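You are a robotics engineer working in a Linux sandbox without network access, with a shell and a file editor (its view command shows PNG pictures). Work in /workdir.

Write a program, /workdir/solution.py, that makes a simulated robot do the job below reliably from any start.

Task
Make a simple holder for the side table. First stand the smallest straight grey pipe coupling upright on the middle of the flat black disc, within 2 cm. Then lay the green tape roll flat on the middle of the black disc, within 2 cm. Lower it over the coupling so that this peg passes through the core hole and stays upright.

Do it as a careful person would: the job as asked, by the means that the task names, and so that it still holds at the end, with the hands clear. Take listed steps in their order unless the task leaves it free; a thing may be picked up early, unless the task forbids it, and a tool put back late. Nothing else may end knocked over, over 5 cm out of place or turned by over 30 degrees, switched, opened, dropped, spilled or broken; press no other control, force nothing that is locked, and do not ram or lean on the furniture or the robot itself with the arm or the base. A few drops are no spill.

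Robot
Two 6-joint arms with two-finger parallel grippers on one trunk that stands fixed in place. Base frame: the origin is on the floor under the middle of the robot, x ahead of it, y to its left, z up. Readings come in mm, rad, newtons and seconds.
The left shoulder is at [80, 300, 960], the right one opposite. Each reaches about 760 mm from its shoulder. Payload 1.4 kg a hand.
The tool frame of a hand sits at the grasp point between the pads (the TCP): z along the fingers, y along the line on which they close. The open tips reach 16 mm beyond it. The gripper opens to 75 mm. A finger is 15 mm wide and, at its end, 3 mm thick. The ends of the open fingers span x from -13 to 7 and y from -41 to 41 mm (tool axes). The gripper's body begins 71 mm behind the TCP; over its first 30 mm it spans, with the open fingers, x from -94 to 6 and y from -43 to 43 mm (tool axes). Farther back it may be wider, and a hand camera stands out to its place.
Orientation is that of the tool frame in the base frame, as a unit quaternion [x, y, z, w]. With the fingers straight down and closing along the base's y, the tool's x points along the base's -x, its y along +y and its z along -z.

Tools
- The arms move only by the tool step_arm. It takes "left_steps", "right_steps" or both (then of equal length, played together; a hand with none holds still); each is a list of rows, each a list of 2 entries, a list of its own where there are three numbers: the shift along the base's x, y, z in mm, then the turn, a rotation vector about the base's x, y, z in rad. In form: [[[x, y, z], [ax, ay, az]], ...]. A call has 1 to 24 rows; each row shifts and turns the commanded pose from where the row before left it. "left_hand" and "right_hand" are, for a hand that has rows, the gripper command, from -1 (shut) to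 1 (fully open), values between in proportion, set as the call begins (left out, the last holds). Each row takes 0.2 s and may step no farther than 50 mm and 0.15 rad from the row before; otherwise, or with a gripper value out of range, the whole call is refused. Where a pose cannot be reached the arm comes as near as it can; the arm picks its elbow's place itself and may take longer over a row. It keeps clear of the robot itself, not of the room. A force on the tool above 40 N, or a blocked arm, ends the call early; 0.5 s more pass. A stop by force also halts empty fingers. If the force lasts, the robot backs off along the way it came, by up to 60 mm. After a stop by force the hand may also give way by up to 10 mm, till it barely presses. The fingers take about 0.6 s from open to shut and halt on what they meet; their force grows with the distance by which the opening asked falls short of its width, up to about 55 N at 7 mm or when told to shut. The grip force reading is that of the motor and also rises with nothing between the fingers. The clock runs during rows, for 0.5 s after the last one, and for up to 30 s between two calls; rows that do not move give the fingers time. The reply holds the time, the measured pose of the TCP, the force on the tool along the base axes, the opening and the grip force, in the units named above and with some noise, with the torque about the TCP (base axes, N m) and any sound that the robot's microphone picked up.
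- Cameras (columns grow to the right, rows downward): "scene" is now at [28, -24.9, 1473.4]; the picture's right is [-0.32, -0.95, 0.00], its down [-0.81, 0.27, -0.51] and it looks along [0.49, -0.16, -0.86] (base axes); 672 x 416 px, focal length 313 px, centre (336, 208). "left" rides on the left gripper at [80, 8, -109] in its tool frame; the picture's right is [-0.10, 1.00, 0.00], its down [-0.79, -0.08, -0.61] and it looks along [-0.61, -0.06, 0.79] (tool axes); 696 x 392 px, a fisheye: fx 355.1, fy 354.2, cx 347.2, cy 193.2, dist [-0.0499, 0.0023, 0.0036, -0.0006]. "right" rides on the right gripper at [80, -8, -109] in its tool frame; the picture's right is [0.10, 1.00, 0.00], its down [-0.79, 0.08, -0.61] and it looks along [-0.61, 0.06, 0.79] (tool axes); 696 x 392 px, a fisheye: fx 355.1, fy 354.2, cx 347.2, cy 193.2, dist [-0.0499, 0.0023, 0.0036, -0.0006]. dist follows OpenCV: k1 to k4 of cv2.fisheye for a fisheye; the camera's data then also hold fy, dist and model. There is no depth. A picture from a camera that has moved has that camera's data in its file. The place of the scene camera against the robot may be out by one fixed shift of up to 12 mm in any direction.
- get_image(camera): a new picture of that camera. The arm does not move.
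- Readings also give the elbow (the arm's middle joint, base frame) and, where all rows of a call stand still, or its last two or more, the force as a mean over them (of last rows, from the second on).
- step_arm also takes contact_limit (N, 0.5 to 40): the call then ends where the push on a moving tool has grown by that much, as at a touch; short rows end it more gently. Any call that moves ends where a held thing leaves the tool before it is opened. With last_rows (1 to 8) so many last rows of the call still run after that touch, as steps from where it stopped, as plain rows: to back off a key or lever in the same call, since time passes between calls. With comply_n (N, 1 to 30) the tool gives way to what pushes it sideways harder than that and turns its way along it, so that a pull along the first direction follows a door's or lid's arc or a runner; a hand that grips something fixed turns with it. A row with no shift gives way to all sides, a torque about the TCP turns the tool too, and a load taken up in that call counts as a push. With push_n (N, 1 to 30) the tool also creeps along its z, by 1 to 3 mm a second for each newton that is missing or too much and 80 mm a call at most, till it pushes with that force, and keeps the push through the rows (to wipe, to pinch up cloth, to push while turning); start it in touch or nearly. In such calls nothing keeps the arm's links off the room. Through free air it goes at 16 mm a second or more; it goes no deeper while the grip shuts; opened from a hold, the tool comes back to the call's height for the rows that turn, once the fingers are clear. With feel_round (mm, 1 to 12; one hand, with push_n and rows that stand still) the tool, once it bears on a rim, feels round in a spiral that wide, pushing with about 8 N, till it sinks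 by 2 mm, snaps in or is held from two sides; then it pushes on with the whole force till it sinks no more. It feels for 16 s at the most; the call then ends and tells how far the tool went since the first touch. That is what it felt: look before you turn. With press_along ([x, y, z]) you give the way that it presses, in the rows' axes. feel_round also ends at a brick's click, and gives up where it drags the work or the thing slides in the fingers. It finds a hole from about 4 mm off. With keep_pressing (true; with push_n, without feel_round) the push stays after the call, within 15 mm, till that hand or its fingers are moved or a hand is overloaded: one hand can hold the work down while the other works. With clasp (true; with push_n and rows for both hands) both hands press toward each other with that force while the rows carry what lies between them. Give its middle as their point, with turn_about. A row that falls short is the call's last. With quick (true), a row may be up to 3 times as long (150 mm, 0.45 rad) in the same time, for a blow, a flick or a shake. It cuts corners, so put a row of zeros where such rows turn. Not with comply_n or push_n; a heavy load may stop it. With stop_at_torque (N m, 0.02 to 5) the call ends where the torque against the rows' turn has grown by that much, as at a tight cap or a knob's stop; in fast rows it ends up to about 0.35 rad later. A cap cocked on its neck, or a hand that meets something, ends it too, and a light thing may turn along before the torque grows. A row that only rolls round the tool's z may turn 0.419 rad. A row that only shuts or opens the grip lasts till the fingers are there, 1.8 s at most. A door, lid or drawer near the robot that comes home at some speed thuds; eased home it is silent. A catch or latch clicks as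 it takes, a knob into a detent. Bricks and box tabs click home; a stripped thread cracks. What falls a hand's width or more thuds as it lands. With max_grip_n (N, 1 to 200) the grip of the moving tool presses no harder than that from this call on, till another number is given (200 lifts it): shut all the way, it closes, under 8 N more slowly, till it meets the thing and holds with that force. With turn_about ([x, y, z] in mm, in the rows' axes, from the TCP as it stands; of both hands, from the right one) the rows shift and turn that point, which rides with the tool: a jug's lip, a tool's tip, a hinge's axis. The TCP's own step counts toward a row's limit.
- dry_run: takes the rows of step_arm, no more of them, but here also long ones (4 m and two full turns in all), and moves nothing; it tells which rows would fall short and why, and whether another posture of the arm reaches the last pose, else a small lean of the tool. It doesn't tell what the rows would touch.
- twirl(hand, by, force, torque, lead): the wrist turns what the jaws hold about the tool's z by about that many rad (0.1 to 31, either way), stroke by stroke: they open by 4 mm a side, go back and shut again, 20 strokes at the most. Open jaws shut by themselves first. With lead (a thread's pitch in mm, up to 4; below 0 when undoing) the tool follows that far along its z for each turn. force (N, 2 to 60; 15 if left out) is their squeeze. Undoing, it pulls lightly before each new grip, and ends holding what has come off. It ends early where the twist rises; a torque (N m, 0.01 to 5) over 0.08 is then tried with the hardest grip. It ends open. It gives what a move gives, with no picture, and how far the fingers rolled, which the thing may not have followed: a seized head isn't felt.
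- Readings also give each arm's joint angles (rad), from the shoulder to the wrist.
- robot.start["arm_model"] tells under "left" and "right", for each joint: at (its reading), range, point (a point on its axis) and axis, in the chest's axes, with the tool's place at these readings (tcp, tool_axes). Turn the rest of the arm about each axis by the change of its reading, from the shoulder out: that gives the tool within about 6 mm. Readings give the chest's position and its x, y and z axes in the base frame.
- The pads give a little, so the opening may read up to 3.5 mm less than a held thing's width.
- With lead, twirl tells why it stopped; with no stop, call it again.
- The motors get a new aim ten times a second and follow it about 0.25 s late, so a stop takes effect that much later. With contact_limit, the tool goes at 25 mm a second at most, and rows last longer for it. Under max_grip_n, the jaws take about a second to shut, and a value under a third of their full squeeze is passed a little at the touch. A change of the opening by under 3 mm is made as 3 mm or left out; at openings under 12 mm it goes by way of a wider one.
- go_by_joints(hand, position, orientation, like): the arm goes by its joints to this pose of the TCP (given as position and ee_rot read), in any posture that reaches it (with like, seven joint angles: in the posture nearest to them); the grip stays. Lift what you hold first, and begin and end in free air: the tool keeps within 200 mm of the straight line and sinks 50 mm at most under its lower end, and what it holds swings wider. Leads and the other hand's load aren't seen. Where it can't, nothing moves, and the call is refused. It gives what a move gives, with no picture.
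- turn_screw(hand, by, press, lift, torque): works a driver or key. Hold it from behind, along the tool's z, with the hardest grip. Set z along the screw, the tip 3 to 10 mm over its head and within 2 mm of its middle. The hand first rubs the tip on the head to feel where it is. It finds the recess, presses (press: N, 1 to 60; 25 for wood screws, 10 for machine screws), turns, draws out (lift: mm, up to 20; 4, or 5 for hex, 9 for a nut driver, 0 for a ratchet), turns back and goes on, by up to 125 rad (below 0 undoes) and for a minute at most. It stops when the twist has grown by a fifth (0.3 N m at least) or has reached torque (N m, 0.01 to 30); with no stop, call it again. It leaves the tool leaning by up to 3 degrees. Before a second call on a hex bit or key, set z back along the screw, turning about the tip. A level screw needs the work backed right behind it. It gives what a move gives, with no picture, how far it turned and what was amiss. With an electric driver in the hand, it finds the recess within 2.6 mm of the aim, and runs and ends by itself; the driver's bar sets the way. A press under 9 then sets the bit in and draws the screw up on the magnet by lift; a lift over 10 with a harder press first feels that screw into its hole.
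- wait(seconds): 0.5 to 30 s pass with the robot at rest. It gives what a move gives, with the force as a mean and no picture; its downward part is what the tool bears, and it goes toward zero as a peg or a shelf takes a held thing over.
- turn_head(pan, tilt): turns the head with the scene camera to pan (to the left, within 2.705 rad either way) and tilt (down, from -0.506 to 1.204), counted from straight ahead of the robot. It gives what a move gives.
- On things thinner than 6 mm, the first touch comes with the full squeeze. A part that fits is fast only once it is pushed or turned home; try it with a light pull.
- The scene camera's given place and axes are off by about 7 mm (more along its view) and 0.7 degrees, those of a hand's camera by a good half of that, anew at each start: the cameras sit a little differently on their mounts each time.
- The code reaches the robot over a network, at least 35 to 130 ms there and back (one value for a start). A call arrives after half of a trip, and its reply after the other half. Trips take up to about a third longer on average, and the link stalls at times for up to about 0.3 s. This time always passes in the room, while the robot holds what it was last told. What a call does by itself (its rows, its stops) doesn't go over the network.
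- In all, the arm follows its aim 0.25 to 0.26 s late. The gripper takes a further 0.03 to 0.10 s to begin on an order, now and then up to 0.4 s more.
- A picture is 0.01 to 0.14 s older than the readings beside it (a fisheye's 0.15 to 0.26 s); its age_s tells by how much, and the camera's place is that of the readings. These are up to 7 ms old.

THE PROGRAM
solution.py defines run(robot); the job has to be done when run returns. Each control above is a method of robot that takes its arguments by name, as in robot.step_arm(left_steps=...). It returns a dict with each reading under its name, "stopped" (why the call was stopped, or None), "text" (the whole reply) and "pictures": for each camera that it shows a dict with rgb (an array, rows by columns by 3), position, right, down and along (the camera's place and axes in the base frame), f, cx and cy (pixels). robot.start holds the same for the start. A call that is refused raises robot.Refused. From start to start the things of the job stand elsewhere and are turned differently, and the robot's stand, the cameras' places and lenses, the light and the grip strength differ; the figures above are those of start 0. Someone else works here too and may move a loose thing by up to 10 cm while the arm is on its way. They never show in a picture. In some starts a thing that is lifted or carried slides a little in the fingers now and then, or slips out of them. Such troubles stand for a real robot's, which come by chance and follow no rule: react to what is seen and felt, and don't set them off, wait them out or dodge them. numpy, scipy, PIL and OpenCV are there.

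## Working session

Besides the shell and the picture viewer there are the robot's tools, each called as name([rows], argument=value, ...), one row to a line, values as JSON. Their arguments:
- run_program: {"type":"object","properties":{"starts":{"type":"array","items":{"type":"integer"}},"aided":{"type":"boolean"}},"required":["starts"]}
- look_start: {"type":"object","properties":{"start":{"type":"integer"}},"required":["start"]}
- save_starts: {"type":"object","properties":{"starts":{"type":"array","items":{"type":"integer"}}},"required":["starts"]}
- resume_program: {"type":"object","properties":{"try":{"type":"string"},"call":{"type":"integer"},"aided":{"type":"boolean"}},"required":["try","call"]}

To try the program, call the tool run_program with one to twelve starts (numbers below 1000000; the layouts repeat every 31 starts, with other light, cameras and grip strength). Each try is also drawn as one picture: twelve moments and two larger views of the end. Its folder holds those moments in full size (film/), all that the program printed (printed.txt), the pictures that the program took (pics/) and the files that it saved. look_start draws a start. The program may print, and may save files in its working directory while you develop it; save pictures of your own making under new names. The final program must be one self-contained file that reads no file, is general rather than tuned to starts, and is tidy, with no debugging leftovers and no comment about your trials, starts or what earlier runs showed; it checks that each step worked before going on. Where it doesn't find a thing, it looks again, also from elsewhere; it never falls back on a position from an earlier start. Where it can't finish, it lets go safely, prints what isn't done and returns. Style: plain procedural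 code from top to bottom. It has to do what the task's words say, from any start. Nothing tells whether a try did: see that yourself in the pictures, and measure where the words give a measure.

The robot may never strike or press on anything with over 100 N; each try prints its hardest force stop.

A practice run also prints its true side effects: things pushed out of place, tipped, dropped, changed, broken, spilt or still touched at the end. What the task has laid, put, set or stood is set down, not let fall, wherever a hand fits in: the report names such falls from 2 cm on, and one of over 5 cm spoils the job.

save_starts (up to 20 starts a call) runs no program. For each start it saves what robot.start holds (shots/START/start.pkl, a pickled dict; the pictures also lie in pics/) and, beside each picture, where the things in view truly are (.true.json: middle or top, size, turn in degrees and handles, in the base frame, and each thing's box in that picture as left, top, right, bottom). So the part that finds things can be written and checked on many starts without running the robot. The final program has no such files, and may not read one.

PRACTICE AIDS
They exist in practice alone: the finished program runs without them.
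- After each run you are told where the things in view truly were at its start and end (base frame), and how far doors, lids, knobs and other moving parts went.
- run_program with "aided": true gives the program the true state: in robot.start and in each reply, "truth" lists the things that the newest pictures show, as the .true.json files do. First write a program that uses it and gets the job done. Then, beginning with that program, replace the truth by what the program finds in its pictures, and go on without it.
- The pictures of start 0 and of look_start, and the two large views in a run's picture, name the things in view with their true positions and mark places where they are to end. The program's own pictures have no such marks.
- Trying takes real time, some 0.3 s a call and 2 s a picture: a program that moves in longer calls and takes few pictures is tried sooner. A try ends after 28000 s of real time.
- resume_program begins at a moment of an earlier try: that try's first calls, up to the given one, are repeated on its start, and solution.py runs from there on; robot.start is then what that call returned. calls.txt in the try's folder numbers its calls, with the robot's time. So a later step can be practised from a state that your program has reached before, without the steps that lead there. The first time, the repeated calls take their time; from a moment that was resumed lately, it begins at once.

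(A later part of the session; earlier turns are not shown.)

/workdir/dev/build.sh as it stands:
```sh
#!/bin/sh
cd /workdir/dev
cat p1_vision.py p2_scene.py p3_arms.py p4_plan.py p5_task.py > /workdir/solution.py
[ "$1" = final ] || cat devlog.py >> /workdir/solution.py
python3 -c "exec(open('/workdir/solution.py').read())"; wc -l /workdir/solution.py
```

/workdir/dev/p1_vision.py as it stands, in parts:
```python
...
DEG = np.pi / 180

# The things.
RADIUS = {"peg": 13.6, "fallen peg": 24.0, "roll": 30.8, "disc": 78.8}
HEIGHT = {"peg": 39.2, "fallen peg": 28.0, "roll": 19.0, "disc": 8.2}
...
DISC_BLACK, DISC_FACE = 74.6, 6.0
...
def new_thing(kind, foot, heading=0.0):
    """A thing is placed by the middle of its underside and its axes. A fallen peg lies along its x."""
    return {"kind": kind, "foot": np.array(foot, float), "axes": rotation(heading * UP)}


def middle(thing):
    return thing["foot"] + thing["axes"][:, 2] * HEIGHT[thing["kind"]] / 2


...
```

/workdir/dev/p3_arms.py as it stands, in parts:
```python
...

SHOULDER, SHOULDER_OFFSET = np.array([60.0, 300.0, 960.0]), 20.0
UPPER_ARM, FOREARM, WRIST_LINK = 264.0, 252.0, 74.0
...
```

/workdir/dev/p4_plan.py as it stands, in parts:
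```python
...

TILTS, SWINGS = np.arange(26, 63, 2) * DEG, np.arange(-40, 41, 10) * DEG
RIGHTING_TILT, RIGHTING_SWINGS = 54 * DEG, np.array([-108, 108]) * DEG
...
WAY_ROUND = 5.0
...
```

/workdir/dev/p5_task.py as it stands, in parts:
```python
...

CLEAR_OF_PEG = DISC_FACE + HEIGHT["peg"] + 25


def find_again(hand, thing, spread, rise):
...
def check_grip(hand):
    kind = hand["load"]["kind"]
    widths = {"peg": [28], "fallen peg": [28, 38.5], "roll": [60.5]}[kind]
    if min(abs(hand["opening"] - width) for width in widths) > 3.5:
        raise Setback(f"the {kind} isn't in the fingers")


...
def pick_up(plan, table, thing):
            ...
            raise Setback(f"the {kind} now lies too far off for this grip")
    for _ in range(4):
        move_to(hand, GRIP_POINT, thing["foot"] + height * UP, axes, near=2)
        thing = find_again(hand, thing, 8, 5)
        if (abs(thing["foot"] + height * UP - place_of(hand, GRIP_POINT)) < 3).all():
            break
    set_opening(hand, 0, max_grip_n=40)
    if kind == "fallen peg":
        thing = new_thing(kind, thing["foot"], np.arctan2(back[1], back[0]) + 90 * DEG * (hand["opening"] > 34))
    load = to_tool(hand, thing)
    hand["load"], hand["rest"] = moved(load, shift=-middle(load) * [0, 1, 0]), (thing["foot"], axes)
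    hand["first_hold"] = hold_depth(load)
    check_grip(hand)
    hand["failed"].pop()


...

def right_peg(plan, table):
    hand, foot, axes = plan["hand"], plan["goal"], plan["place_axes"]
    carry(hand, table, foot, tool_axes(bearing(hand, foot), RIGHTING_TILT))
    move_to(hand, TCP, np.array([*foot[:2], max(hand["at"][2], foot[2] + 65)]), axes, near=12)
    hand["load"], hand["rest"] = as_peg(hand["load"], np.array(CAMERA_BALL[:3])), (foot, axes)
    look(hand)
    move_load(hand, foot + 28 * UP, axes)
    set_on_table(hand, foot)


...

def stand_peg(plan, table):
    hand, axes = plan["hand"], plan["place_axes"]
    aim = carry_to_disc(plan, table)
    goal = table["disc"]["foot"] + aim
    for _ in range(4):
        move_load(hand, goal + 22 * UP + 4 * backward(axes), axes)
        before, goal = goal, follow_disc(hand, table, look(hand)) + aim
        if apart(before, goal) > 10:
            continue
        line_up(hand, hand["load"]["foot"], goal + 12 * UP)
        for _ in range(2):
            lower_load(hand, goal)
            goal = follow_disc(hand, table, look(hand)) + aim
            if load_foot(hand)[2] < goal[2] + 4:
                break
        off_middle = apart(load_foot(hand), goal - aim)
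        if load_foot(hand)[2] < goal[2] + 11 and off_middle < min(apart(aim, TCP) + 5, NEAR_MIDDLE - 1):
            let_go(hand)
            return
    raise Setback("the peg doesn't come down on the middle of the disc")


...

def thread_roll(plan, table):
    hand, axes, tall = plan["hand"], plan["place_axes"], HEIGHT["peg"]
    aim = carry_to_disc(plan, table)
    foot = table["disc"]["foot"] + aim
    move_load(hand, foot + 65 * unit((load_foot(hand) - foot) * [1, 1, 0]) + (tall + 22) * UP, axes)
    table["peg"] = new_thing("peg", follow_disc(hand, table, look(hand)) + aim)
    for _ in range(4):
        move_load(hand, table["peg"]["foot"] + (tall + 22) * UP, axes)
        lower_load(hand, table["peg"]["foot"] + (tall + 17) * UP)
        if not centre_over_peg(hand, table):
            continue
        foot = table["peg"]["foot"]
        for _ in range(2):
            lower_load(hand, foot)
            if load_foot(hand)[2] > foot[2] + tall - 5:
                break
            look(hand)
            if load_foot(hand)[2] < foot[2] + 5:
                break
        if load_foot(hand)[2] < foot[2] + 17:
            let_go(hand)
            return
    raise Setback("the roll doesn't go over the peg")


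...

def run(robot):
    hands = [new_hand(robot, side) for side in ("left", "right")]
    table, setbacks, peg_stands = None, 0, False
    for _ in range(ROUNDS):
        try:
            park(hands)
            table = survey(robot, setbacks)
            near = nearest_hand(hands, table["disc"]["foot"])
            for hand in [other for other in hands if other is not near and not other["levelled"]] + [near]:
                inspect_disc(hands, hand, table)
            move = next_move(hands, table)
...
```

```bash
cd /workdir/dev; python3 - <<'E'
def sub(f,a,b):
    s=open(f).read(); assert s.count(a)==1,(f,a,s.count(a)); open(f,'w').write(s.replace(a,b))
f='p5_task.py'
sub(f,'''CLEAR_OF_PEG = DISC_FACE + HEIGHT["peg"] + 25
''','''CLEAR_OF_PEG = DISC_FACE + HEIGHT["peg"] + 25
GRIP_WIDTHS = {"peg": [28.0], "fallen peg": [28.0, 38.5], "roll": [60.5]}
''')
sub(f,'''    widths = {"peg": [28], "fallen peg": [28, 38.5], "roll": [60.5]}[kind]
    if min(abs(hand["opening"] - width) for width in widths) > 3.5:''','''    if min(abs(hand["opening"] - width) for width in GRIP_WIDTHS[kind]) > 3.5:''')
sub(f,'''        thing = new_thing(kind, thing["foot"], np.arctan2(back[1], back[0]) + 90 * DEG * (hand["opening"] > 34))
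''','''        by_its_ends = hand["opening"] > np.mean(GRIP_WIDTHS[kind])
        thing = new_thing(kind, thing["foot"], np.arctan2(back[1], back[0]) + 90 * DEG * by_its_ends)
''')
sub(f,'''def right_peg(plan, table):
''','''def right_peg(plan, table):
    """Turns the fallen peg upright in the air and stands it on the table."""
''')
sub(f,'''def stand_peg(plan, table):
''','''def stand_peg(plan, table):
    """Stands the peg on the disc, letting go only when a picture shows it down and near the middle."""
''')
sub(f,'''def thread_roll(plan, table):
''','''def thread_roll(plan, table):
    """Lowers the roll over the peg. If it catches on the peg's top, it is lifted and lined up again."""
''')
sub(f,'''def run(robot):
''','''def run(robot):
    """Each round looks at how things stand, which checks the round before, and then moves one thing."""
''')
sub('p1_vision.py','''# The things.
''','''# The sizes of the things, and a first guess at the table's height and colour.
''')
sub('p3_arms.py','''SHOULDER, SHOULDER_OFFSET =''','''# The left shoulder is in the base frame, the wrist and the spots of a hand are in the tool frame.
SHOULDER, SHOULDER_OFFSET =''')
sub('p4_plan.py','''TILTS, SWINGS =''','''# A plan names a hand, a job, a goal and the tool axes for picking and for placing. Its cost grows
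# as reach and room get tight. WAY_ROUND is the cost of setting a thing down on the way.
TILTS, SWINGS =''')
E
./build.sh final; cp /workdir/solution.py /workdir/dev/final_v1.py; md5sum /workdir/solution.py; awk 'length>120' /workdir/solution.py
```

```text
1310 /workdir/solution.py
80ef5fc279c42b2d9323cbcf9cee7282  /workdir/solution.py
```

run_program(starts=[236,237,238,239,240,241,242,243,244,245,246,247])

```text
start 236: the program ran to its end; ended at 190 s after 154 calls; force stops 0; side effects: none; picture: runs/034_start236/film.png
truly, at the start (base frame, mm): pipe coupling middle [573.0, 409.0, 880.0], turned -57.0 degrees; reactor disc middle [575.0, 172.0, 863.0], turned 174.0 degrees; insulating tape middle [516.0, 33.0, 869.0], turned -91.0 degrees; thread tape middle [730.0, -120.0, 868.0], turned -180.0 degrees
truly, at the end (base frame, mm): pipe coupling middle [581.0, 172.0, 886.0], turned -85.0 degrees; reactor disc middle [575.0, 172.0, 863.0], turned 174.0 degrees; insulating tape middle [582.0, 172.0, 876.0], turned -76.0 degrees
Done: the coupling stands on the middle of the disc, with the roll around it.

start 237: the program ran to its end; ended at 301 s after 223 calls; force stops 0; side effects: none; picture: runs/034_start237/film.png
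truly, at the start (base frame, mm): pipe coupling middle [512.0, 228.0, 880.0], turned -172.0 degrees; reactor disc middle [719.0, 47.0, 863.0], turned -165.0 degrees; insulating tape middle [560.0, -251.0, 869.0], turned 76.0 degrees; thread tape middle [730.0, -322.0, 868.0], turned -180.0 degrees
truly, at the end (base frame, mm): pipe coupling middle [711.0, 49.0, 886.0], turned 168.0 degrees; reactor disc middle [719.0, 47.0, 863.0], turned -165.0 degrees; insulating tape middle [712.0, 50.0, 876.0], turned 112.0 degrees
Setback: the peg isn't seen where it was.
Done: the coupling stands on the middle of the disc, with the roll around it.

start 238: the program ran to its end; ended at 217 s after 169 calls; force stops 0; side effects: none; picture: runs/034_start238/film.png
truly, at the start (base frame, mm): pipe coupling middle [669.0, 362.0, 880.0], turned -68.0 degrees; reactor disc middle [620.0, 214.0, 863.0], turned 59.0 degrees; insulating tape middle [550.0, -81.0, 869.0], turned 92.0 degrees; thread tape middle [730.0, -69.0, 868.0], turned -180.0 degrees; pipe coupling middle [691.0, 679.0, 892.0], turned -176.0 degrees
truly, at the end (base frame, mm): pipe coupling middle [621.0, 211.0, 886.0], turned -81.0 degrees; reactor disc middle [620.0, 214.0, 863.0], turned 59.0 degrees; insulating tape middle [621.0, 211.0, 876.0], turned 121.0 degrees
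Setback: the peg isn't seen where it was.
Done: the coupling stands on the middle of the disc, with the roll around it.

start 239: the program ran to its end; ended at 191 s after 154 calls; force stops 0; side effects: none; picture: runs/034_start239/film.png
truly, at the start (base frame, mm): pipe coupling middle [603.0, 133.0, 880.0], turned -9.0 degrees; reactor disc middle [597.0, -73.0, 863.0], turned 37.0 degrees; insulating tape middle [574.0, -316.0, 869.0], turned -124.0 degrees; thread tape middle [730.0, -342.0, 868.0], turned -180.0 degrees; parts tray middle [720.0, 570.0, 915.0], turned -177.0 degrees; pipe elbow middle [786.0, 495.0, 883.0], turned -167.0 degrees
truly, at the end (base frame, mm): pipe coupling middle [598.0, -75.0, 886.0], turned -25.0 degrees; reactor disc middle [597.0, -73.0, 863.0], turned 37.0 degrees; insulating tape middle [598.0, -75.0, 876.0], turned -99.0 degrees
Done: the coupling stands on the middle of the disc, with the roll around it.

start 240: the program ran to its end; ended at 315 s after 245 calls; force stops 0; side effects: none; picture: runs/034_start240/film.png
truly, at the start (base frame, mm): pipe coupling middle [602.0, 368.0, 880.0], turned -56.0 degrees; reactor disc middle [630.0, 181.0, 863.0], turned 108.0 degrees; insulating tape middle [592.0, -20.0, 869.0], turned -178.0 degrees; thread tape middle [730.0, -76.0, 868.0], turned -180.0 degrees
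truly, at the end (base frame, mm): pipe coupling middle [632.0, 180.0, 886.0], turned -86.0 degrees; reactor disc middle [630.0, 181.0, 863.0], turned 109.0 degrees; insulating tape middle [631.0, 180.0, 876.0], turned -174.0 degrees
Setback: the peg isn't seen where it was.
Setback: the roll has slid down to the fingertips.
Done: the coupling stands on the middle of the disc, with the roll around it.

start 241: the program ran to its end; ended at 301 s after 233 calls; force stops 0; side effects: none; picture: runs/034_start241/film.png
truly, at the start (base frame, mm): pipe coupling middle [556.0, 324.0, 880.0], turned 146.0 degrees; reactor disc middle [606.0, 187.0, 863.0], turned 8.0 degrees; insulating tape middle [687.0, -56.0, 869.0], turned 7.0 degrees; thread tape middle [773.0, -200.0, 868.0], turned -180.0 degrees; pipe coupling middle [691.0, 729.0, 892.0], turned -176.0 degrees
truly, at the end (base frame, mm): pipe coupling middle [607.0, 185.0, 886.0], turned 126.0 degrees; reactor disc middle [606.0, 187.0, 863.0], turned 8.0 degrees; insulating tape middle [608.0, 186.0, 876.0], turned 35.0 degrees
Setback: the peg isn't seen where it was.
Done: the coupling stands on the middle of the disc, with the roll around it.

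start 242: the program ran to its end; ended at 206 s after 153 calls; force stops 0; side effects: none; picture: runs/034_start242/film.png
truly, at the start (base frame, mm): pipe coupling middle [662.0, 281.0, 880.0], turned 118.0 degrees; reactor disc middle [661.0, -56.0, 863.0], turned 101.0 degrees; insulating tape middle [587.0, -248.0, 869.0], turned 130.0 degrees; thread tape middle [730.0, -211.0, 868.0], turned -180.0 degrees
truly, at the end (base frame, mm): pipe coupling middle [662.0, -57.0, 886.0], turned 78.0 degrees; reactor disc middle [661.0, -56.0, 863.0], turned 101.0 degrees; insulating tape middle [664.0, -57.0, 876.0], turned 147.0 degrees
Done: the coupling stands on the middle of the disc, with the roll around it.

start 243: the program ran to its end; ended at 189 s after 144 calls; force stops 0; side effects: none; picture: runs/034_start243/film.png
truly, at the start (base frame, mm): pipe coupling middle [535.0, 159.0, 880.0], turned 98.0 degrees; reactor disc middle [652.0, 68.0, 863.0], turned 80.0 degrees; insulating tape middle [715.0, -69.0, 869.0], turned -175.0 degrees; thread tape middle [730.0, -175.0, 868.0], turned -180.0 degrees; parts tray middle [720.0, 570.0, 915.0], turned -177.0 degrees; pipe elbow middle [786.0, 495.0, 883.0], turned -167.0 degrees; pipe coupling middle [691.0, 629.0, 892.0], turned -176.0 degrees
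truly, at the end (base frame, mm): pipe coupling middle [652.0, 65.0, 886.0], turned 93.0 degrees; reactor disc middle [652.0, 68.0, 863.0], turned 80.0 degrees; insulating tape middle [654.0, 66.0, 876.0], turned -163.0 degrees
Done: the coupling stands on the middle of the disc, with the roll around it.

start 244: the program ran to its end; ended at 225 s after 173 calls; force stops 0; side effects: none; picture: runs/034_start244/film.png
truly, at the start (base frame, mm): pipe coupling middle [594.0, 135.0, 880.0], turned 85.0 degrees; reactor disc middle [574.0, -96.0, 863.0], turned -42.0 degrees; insulating tape middle [698.0, -254.0, 869.0], turned 28.0 degrees; thread tape middle [730.0, -367.0, 868.0], turned -180.0 degrees; parts tray middle [720.0, 570.0, 915.0], turned -177.0 degrees; pipe elbow middle [786.0, 495.0, 883.0], turned -167.0 degrees
truly, at the end (base frame, mm): pipe coupling middle [573.0, -95.0, 886.0], turned 69.0 degrees; reactor disc middle [574.0, -96.0, 863.0], turned -42.0 degrees; insulating tape middle [576.0, -95.0, 876.0], turned 46.0 degrees
Setback: the peg isn't seen where it was.
Done: the coupling stands on the middle of the disc, with the roll around it.

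start 245: the program ran to its end; ended at 281 s after 217 calls; force stops 0; side effects: none; picture: runs/034_start245/film.png
truly, at the start (base frame, mm): pipe coupling middle [571.0, 259.0, 880.0], turned -179.0 degrees; reactor disc middle [654.0, 86.0, 863.0], turned -19.0 degrees; insulating tape middle [618.0, -233.0, 869.0], turned -100.0 degrees; thread tape middle [780.0, -199.0, 868.0], turned -180.0 degrees
truly, at the end (base frame, mm): pipe coupling middle [654.0, 84.0, 886.0], turned 163.0 degrees; reactor disc middle [654.0, 86.0, 863.0], turned -19.0 degrees; insulating tape middle [655.0, 85.0, 876.0], turned -66.0 degrees
Done: the coupling stands on the middle of the disc, with the roll around it.

start 246: the program ran to its end; ended at 304 s after 234 calls; force stops 0; side effects: none; picture: runs/034_start246/film.png
truly, at the start (base frame, mm): pipe coupling middle [644.0, 126.0, 880.0], turned -16.0 degrees; reactor disc middle [758.0, -104.0, 863.0], turned 127.0 degrees; insulating tape middle [585.0, -334.0, 869.0], turned 173.0 degrees; thread tape middle [730.0, -352.0, 868.0], turned -180.0 degrees
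truly, at the end (base frame, mm): pipe coupling middle [749.0, -108.0, 886.0], turned -53.0 degrees; reactor disc middle [758.0, -104.0, 863.0], turned 127.0 degrees; insulating tape middle [749.0, -107.0, 876.0], turned -168.0 degrees
Setback: the peg isn't seen where it was.
Done: the coupling stands on the middle of the disc, with the roll around it.

start 247: the program ran to its end; ended at 205 s after 160 calls; force stops 0; side effects: none; picture: runs/034_start247/film.png
truly, at the start (base frame, mm): pipe coupling middle [661.0, 253.0, 880.0], turned 8.0 degrees; reactor disc middle [558.0, -5.0, 863.0], turned -118.0 degrees; insulating tape middle [592.0, -253.0, 869.0], turned -127.0 degrees; thread tape middle [761.0, -250.0, 868.0], turned -180.0 degrees
truly, at the end (base frame, mm): pipe coupling middle [561.0, -5.0, 886.0], turned -28.0 degrees; reactor disc middle [558.0, -5.0, 863.0], turned -118.0 degrees; insulating tape middle [562.0, -5.0, 876.0], turned -101.0 degrees
Done: the coupling stands on the middle of the disc, with the roll around it.
```

run_program(starts=[248,249,250,251,252,253,254,255,256,257,258,259])

```text
start 248: the program ran to its end; ended at 334 s after 274 calls; force stops 0; side effects: none; picture: runs/035_start248/film.png
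truly, at the start (base frame, mm): pipe coupling middle [640.0, 51.0, 880.0], turned 164.0 degrees; reactor disc middle [542.0, -119.0, 863.0], turned -95.0 degrees; insulating tape middle [530.0, -340.0, 869.0], turned -176.0 degrees; thread tape middle [730.0, -396.0, 868.0], turned -180.0 degrees
truly, at the end (base frame, mm): pipe coupling middle [543.0, -122.0, 886.0], turned 144.0 degrees; reactor disc middle [542.0, -119.0, 863.0], turned -95.0 degrees; insulating tape middle [544.0, -122.0, 876.0], turned -148.0 degrees
Setback: the roll has slid down to the fingertips.
Setback: the roll has slid down to the fingertips.
Done: the coupling stands on the middle of the disc, with the roll around it.

start 249: the program ran to its end; ended at 276 s after 217 calls; force stops 0; side effects: none; picture: runs/035_start249/film.png
truly, at the start (base frame, mm): pipe coupling middle [583.0, 218.0, 880.0], turned -79.0 degrees; reactor disc middle [687.0, -82.0, 863.0], turned 97.0 degrees; insulating tape middle [630.0, -377.0, 869.0], turned -43.0 degrees; thread tape middle [730.0, -336.0, 868.0], turned -180.0 degrees
truly, at the end (base frame, mm): pipe coupling middle [689.0, -83.0, 886.0], turned -113.0 degrees; reactor disc middle [687.0, -82.0, 863.0], turned 97.0 degrees; insulating tape middle [689.0, -83.0, 876.0], turned -18.0 degrees
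Done: the coupling stands on the middle of the disc, with the roll around it.

start 250: the program ran to its end; ended at 200 s after 155 calls; force stops 0; side effects: none; picture: runs/035_start250/film.png
truly, at the start (base frame, mm): pipe coupling middle [635.0, 209.0, 880.0], turned -144.0 degrees; reactor disc middle [646.0, 67.0, 863.0], turned -100.0 degrees; insulating tape middle [538.0, -100.0, 869.0], turned -35.0 degrees; thread tape middle [730.0, -167.0, 868.0], turned -180.0 degrees
truly, at the end (base frame, mm): pipe coupling middle [646.0, 66.0, 886.0], turned -157.0 degrees; reactor disc middle [646.0, 67.0, 863.0], turned -100.0 degrees; insulating tape middle [646.0, 68.0, 876.0], turned -12.0 degrees
Done: the coupling stands on the middle of the disc, with the roll around it.

start 251: the program ran to its end; ended at 240 s after 171 calls; force stops 0; side effects: none; picture: runs/035_start251/film.png
truly, at the start (base frame, mm): pipe coupling middle [559.0, 143.0, 880.0], turned -121.0 degrees; reactor disc middle [715.0, -154.0, 863.0], turned 1.0 degrees; insulating tape middle [724.0, -284.0, 869.0], turned 28.0 degrees; thread tape middle [730.0, -422.0, 868.0], turned -180.0 degrees; parts tray middle [720.0, 570.0, 915.0], turned -177.0 degrees; pipe elbow middle [786.0, 495.0, 883.0], turned -167.0 degrees; pipe coupling middle [691.0, 629.0, 892.0], turned -176.0 degrees
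truly, at the end (base frame, mm): pipe coupling middle [714.0, -153.0, 886.0], turned -148.0 degrees; reactor disc middle [715.0, -154.0, 863.0], turned 1.0 degrees; insulating tape middle [711.0, -153.0, 876.0], turned 60.0 degrees
Setback: the peg isn't seen where it was.
Done: the coupling stands on the middle of the disc, with the roll around it.

start 252: the program ran to its end; ended at 201 s after 160 calls; force stops 0; side effects: none; picture: runs/035_start252/film.png
truly, at the start (base frame, mm): pipe coupling middle [573.0, 306.0, 880.0], turned 147.0 degrees; reactor disc middle [674.0, 149.0, 863.0], turned 2.0 degrees; insulating tape middle [519.0, -66.0, 869.0], turned 144.0 degrees; thread tape middle [730.0, -179.0, 868.0], turned -180.0 degrees; parts tray middle [720.0, 570.0, 915.0], turned -177.0 degrees; pipe elbow middle [786.0, 495.0, 883.0], turned -167.0 degrees; pipe coupling middle [691.0, 629.0, 892.0], turned -176.0 degrees
truly, at the end (base frame, mm): pipe coupling middle [675.0, 146.0, 886.0], turned 134.0 degrees; reactor disc middle [674.0, 149.0, 863.0], turned 2.0 degrees; insulating tape middle [678.0, 147.0, 876.0], turned 172.0 degrees
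Done: the coupling stands on the middle of the disc, with the roll around it.

start 253: the program ran to its end; ended at 219 s after 178 calls; force stops 0; side effects: none; picture: runs/035_start253/film.png
truly, at the start (base frame, mm): pipe coupling middle [544.0, 370.0, 880.0], turned -82.0 degrees; reactor disc middle [703.0, 285.0, 863.0], turned -145.0 degrees; insulating tape middle [653.0, 79.0, 869.0], turned 79.0 degrees; thread tape middle [730.0, -35.0, 868.0], turned -180.0 degrees
truly, at the end (base frame, mm): pipe coupling middle [710.0, 287.0, 886.0], turned -77.0 degrees; reactor disc middle [703.0, 285.0, 863.0], turned -145.0 degrees; insulating tape middle [711.0, 288.0, 876.0], turned 104.0 degrees
Setback: the peg isn't seen where it was.
Done: the coupling stands on the middle of the disc, with the roll around it.

start 254: the program ran to its end; ended at 227 s after 178 calls; force stops 0; side effects: none; picture: runs/035_start254/film.png
truly, at the start (base frame, mm): pipe coupling middle [623.0, 276.0, 880.0], turned -45.0 degrees; reactor disc middle [581.0, 79.0, 863.0], turned 1.0 degrees; insulating tape middle [710.0, -96.0, 869.0], turned -63.0 degrees; thread tape middle [730.0, -187.0, 868.0], turned -180.0 degrees; parts tray middle [720.0, 570.0, 915.0], turned -177.0 degrees; pipe elbow middle [786.0, 495.0, 883.0], turned -167.0 degrees; pipe coupling middle [691.0, 629.0, 892.0], turned -176.0 degrees
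truly, at the end (base frame, mm): pipe coupling middle [582.0, 78.0, 886.0], turned -64.0 degrees; reactor disc middle [581.0, 79.0, 863.0], turned 1.0 degrees; insulating tape middle [581.0, 77.0, 876.0], turned -45.0 degrees
Setback: the peg isn't seen where it was.
Done: the coupling stands on the middle of the disc, with the roll around it.

start 255: the program ran to its end; ended at 267 s after 208 calls; force stops 0; side effects: none; picture: runs/035_start255/film.png
truly, at the start (base frame, mm): pipe coupling middle [535.0, 165.0, 880.0], turned -12.0 degrees; reactor disc middle [687.0, 106.0, 863.0], turned -24.0 degrees; insulating tape middle [595.0, -234.0, 869.0], turned -49.0 degrees; thread tape middle [730.0, -203.0, 868.0], turned -180.0 degrees
truly, at the end (base frame, mm): pipe coupling middle [688.0, 107.0, 886.0], turned -15.0 degrees; reactor disc middle [687.0, 106.0, 863.0], turned -24.0 degrees; insulating tape middle [688.0, 106.0, 876.0], turned -13.0 degrees
Done: the coupling stands on the middle of the disc, with the roll around it.

start 256: the program ran to its end; ended at 196 s after 160 calls; force stops 0; side effects: none; picture: runs/035_start256/film.png
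truly, at the start (base frame, mm): pipe coupling middle [697.0, 205.0, 880.0], turned -166.0 degrees; reactor disc middle [631.0, 67.0, 863.0], turned 136.0 degrees; insulating tape middle [585.0, -229.0, 869.0], turned -128.0 degrees; thread tape middle [706.0, -250.0, 868.0], turned -180.0 degrees
truly, at the end (base frame, mm): pipe coupling middle [632.0, 64.0, 886.0], turned -180.0 degrees; reactor disc middle [631.0, 67.0, 863.0], turned 136.0 degrees; insulating tape middle [633.0, 66.0, 876.0], turned -100.0 degrees
Done: the coupling stands on the middle of the disc, with the roll around it.

start 257: the program ran to its end; ended at 190 s after 140 calls; force stops 0; side effects: none; picture: runs/035_start257/film.png
truly, at the start (base frame, mm): pipe coupling middle [603.0, 124.0, 880.0], turned 43.0 degrees; reactor disc middle [718.0, -30.0, 863.0], turned 168.0 degrees; insulating tape middle [552.0, -197.0, 869.0], turned 22.0 degrees; thread tape middle [730.0, -375.0, 868.0], turned -180.0 degrees
truly, at the end (base frame, mm): pipe coupling middle [707.0, -33.0, 886.0], turned 25.0 degrees; reactor disc middle [718.0, -30.0, 863.0], turned 168.0 degrees; insulating tape middle [707.0, -34.0, 876.0], turned 33.0 degrees
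Done: the coupling stands on the middle of the disc, with the roll around it.

start 258: the program ran to its end; ended at 313 s after 252 calls; force stops 0; side effects: none; picture: runs/035_start258/film.png
truly, at the start (base frame, mm): pipe coupling middle [587.0, 255.0, 880.0], turned -156.0 degrees; reactor disc middle [647.0, 79.0, 863.0], turned 119.0 degrees; insulating tape middle [681.0, -161.0, 869.0], turned -17.0 degrees; thread tape middle [708.0, -250.0, 868.0], turned -180.0 degrees
truly, at the end (base frame, mm): pipe coupling middle [650.0, 76.0, 886.0], turned -169.0 degrees; reactor disc middle [647.0, 79.0, 863.0], turned 119.0 degrees; insulating tape middle [650.0, 78.0, 876.0], turned 26.0 degrees
Setback: the peg isn't seen where it was.
Done: the coupling stands on the middle of the disc, with the roll around it.

start 259: the program ran to its end; ended at 215 s after 169 calls; force stops 0; side effects: none; picture: runs/035_start259/film.png
truly, at the start (base frame, mm): pipe coupling middle [523.0, 45.0, 880.0], turned 102.0 degrees; reactor disc middle [747.0, -164.0, 863.0], turned -150.0 degrees; insulating tape middle [520.0, -214.0, 869.0], turned 156.0 degrees; thread tape middle [730.0, -387.0, 868.0], turned -180.0 degrees; parts tray middle [720.0, 570.0, 915.0], turned -177.0 degrees; pipe elbow middle [786.0, 495.0, 883.0], turned -167.0 degrees; pipe coupling middle [691.0, 629.0, 892.0], turned -176.0 degrees
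truly, at the end (base frame, mm): pipe coupling middle [739.0, -166.0, 886.0], turned 77.0 degrees; reactor disc middle [747.0, -164.0, 863.0], turned -150.0 degrees; insulating tape middle [740.0, -166.0, 876.0], turned 155.0 degrees
Done: the coupling stands on the middle of the disc, with the roll around it.
```

View /workdir/runs/034_start246/film.png

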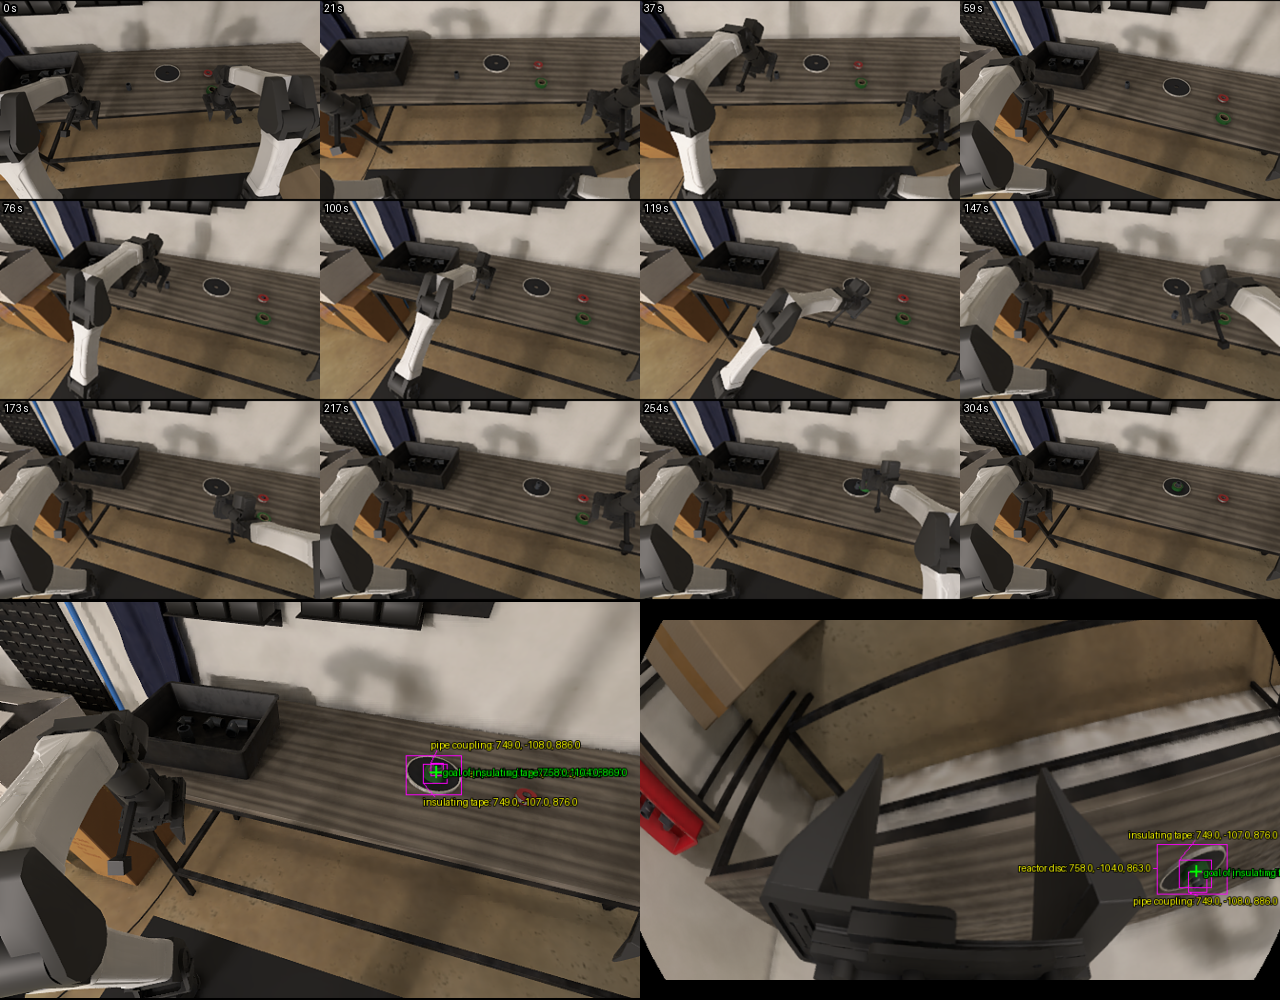

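run_program(starts=[260,261,262,263,264,265,266])

```text
start 260: the program ran to its end; ended at 194 s after 160 calls; force stops 0; side effects: none; picture: runs/036_start260/film.png
truly, at the start (base frame, mm): pipe coupling middle [670.0, 65.0, 880.0], turned -141.0 degrees; reactor disc middle [572.0, -112.0, 863.0], turned -111.0 degrees; insulating tape middle [559.0, -329.0, 869.0], turned -175.0 degrees; thread tape middle [730.0, -446.0, 868.0], turned -180.0 degrees
truly, at the end (base frame, mm): pipe coupling middle [573.0, -113.0, 886.0], turned -155.0 degrees; reactor disc middle [572.0, -112.0, 863.0], turned -111.0 degrees; insulating tape middle [573.0, -111.0, 876.0], turned -151.0 degrees
Done: the coupling stands on the middle of the disc, with the roll around it.

start 261: the program ran to its end; ended at 278 s after 209 calls; force stops 0; side effects: none; picture: runs/036_start261/film.png
truly, at the start (base frame, mm): pipe coupling middle [531.0, 155.0, 880.0], turned -125.0 degrees; reactor disc middle [732.0, 94.0, 863.0], turned -108.0 degrees; insulating tape middle [572.0, -263.0, 869.0], turned -118.0 degrees; thread tape middle [730.0, -250.0, 868.0], turned -180.0 degrees; parts tray middle [720.0, 520.0, 915.0], turned -177.0 degrees; pipe elbow middle [786.0, 445.0, 883.0], turned -167.0 degrees
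truly, at the end (base frame, mm): pipe coupling middle [723.0, 100.0, 886.0], turned -125.0 degrees; reactor disc middle [732.0, 94.0, 863.0], turned -108.0 degrees; insulating tape middle [722.0, 101.0, 876.0], turned -75.0 degrees
Done: the coupling stands on the middle of the disc, with the roll around it.

start 262: the program ran to its end; ended at 213 s after 158 calls; force stops 0; side effects: none; picture: runs/036_start262/film.png
truly, at the start (base frame, mm): pipe coupling middle [649.0, 377.0, 880.0], turned 166.0 degrees; reactor disc middle [741.0, 180.0, 863.0], turned -167.0 degrees; insulating tape middle [603.0, -3.0, 869.0], turned -150.0 degrees; thread tape middle [730.0, -61.0, 868.0], turned -180.0 degrees
truly, at the end (base frame, mm): pipe coupling middle [735.0, 178.0, 886.0], turned 153.0 degrees; reactor disc middle [741.0, 180.0, 863.0], turned -167.0 degrees; insulating tape middle [736.0, 179.0, 876.0], turned -131.0 degrees
Done: the coupling stands on the middle of the disc, with the roll around it.

start 263: the program ran to its end; ended at 197 s after 153 calls; force stops 0; side effects: none; picture: runs/036_start263/film.png
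truly, at the start (base frame, mm): pipe coupling middle [604.0, 56.0, 880.0], turned -7.0 degrees; reactor disc middle [706.0, -108.0, 863.0], turned -139.0 degrees; insulating tape middle [686.0, -353.0, 869.0], turned -154.0 degrees; thread tape middle [780.0, -384.0, 868.0], turned -180.0 degrees
truly, at the end (base frame, mm): pipe coupling middle [705.0, -109.0, 886.0], turned -24.0 degrees; reactor disc middle [706.0, -108.0, 863.0], turned -139.0 degrees; insulating tape middle [706.0, -109.0, 876.0], turned -132.0 degrees
Done: the coupling stands on the middle of the disc, with the roll around it.

start 264: the program ran to its end; ended at 326 s after 246 calls; force stops 0; side effects: none; picture: runs/036_start264/film.png
truly, at the start (base frame, mm): pipe coupling middle [532.0, 168.0, 880.0], turned -66.0 degrees; reactor disc middle [685.0, 73.0, 863.0], turned -95.0 degrees; insulating tape middle [572.0, -81.0, 869.0], turned -134.0 degrees; thread tape middle [683.0, -250.0, 868.0], turned -180.0 degrees
truly, at the end (base frame, mm): pipe coupling middle [688.0, 76.0, 886.0], turned -72.0 degrees; reactor disc middle [685.0, 73.0, 863.0], turned -95.0 degrees; insulating tape middle [686.0, 76.0, 876.0], turned -108.0 degrees
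Setback: the roll isn't seen where it was.
Done: the coupling stands on the middle of the disc, with the roll around it.

start 265: the program ran to its end; ended at 195 s after 153 calls; force stops 0; side effects: none; picture: runs/036_start265/film.png
truly, at the start (base frame, mm): pipe coupling middle [592.0, 325.0, 880.0], turned 16.0 degrees; reactor disc middle [643.0, 150.0, 863.0], turned 83.0 degrees; insulating tape middle [555.0, -111.0, 869.0], turned -127.0 degrees; thread tape middle [730.0, -151.0, 868.0], turned -180.0 degrees
truly, at the end (base frame, mm): pipe coupling middle [644.0, 151.0, 886.0], turned -4.0 degrees; reactor disc middle [643.0, 150.0, 863.0], turned 83.0 degrees; insulating tape middle [645.0, 150.0, 876.0], turned -103.0 degrees
Done: the coupling stands on the middle of the disc, with the roll around it.

start 266: the program ran to its end; ended at 195 s after 140 calls; force stops 0; side effects: none; picture: runs/036_start266/film.png
truly, at the start (base frame, mm): pipe coupling middle [544.0, 145.0, 880.0], turned -34.0 degrees; reactor disc middle [735.0, 75.0, 863.0], turned -3.0 degrees; insulating tape middle [563.0, -114.0, 869.0], turned -12.0 degrees; thread tape middle [772.0, -200.0, 868.0], turned -180.0 degrees
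truly, at the end (base frame, mm): pipe coupling middle [727.0, 79.0, 886.0], turned -31.0 degrees; reactor disc middle [735.0, 75.0, 863.0], turned -3.0 degrees; insulating tape middle [726.0, 78.0, 876.0], turned -11.0 degrees
Done: the coupling stands on the middle of the disc, with the roll around it.
```

```bash
cd /workdir; md5sum solution.py dev/final_v1.py; md5sum runs/03[456]_*/solution.py | cut -c1-32 | sort | uniq -c; echo; cat runs/03[456]_*/printed.txt | sort | uniq -c; echo; for k in "isn't seen where" "slid down" "left the tool"; do echo "$k: $(grep -l "$k" runs/03[456]_*/printed.txt | wc -l) tries"; done; echo "earlier versions, unaided:"; for r in 022 032 033; do echo "$r done $(grep -l 'Done:' runs/${r}_*/printed.txt | wc -l) slips-out in $(grep -l 'left the tool' runs/${r}_*/printed.txt | wc -l)"; done; grep -n -E "^import|^from|truth|open\(|pickle" solution.py
```

```text
80ef5fc279c42b2d9323cbcf9cee7282  solution.py
80ef5fc279c42b2d9323cbcf9cee7282  dev/final_v1.py
     31 80ef5fc279c42b2d9323cbcf9cee7282

     31 Done: the coupling stands on the middle of the disc, with the roll around it.
     10 Setback: the peg isn't seen where it was.
      3 Setback: the roll has slid down to the fingertips.
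      1 Setback: the roll isn't seen where it was.

isn't seen where: 11 tries
slid down: 2 tries
left the tool: 0 tries
earlier versions, unaided:
022 done 10 slips-out in 2
032 done 12 slips-out in 1
033 done 12 slips-out in 3
7:import cv2
8:import numpy as np
9:from scipy.ndimage import gaussian_filter1d, map_coordinates
10:from scipy.spatial.transform import Rotation
```

View /workdir/runs/036_start264/film.png

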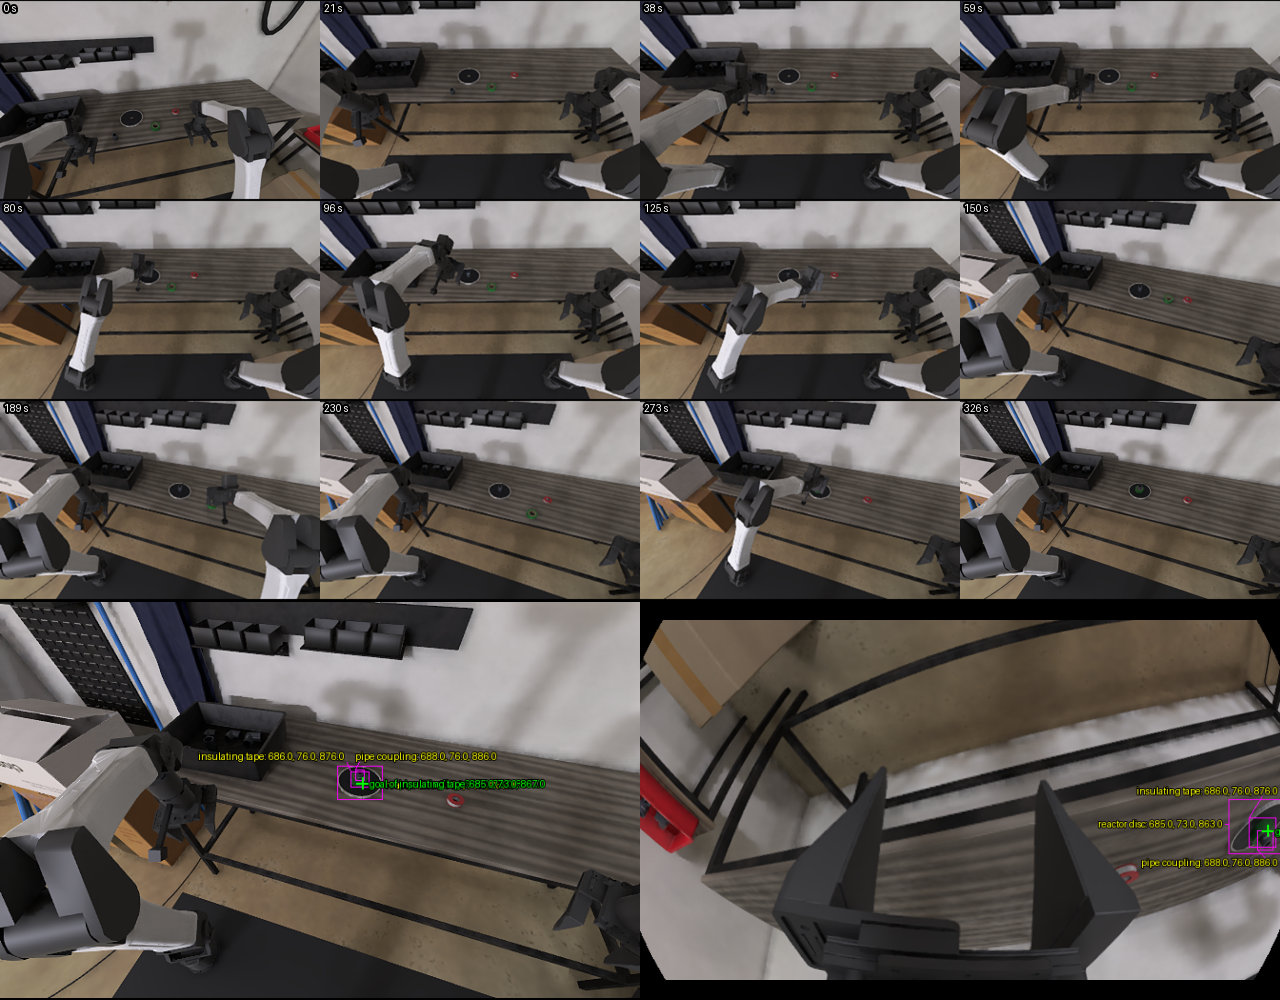

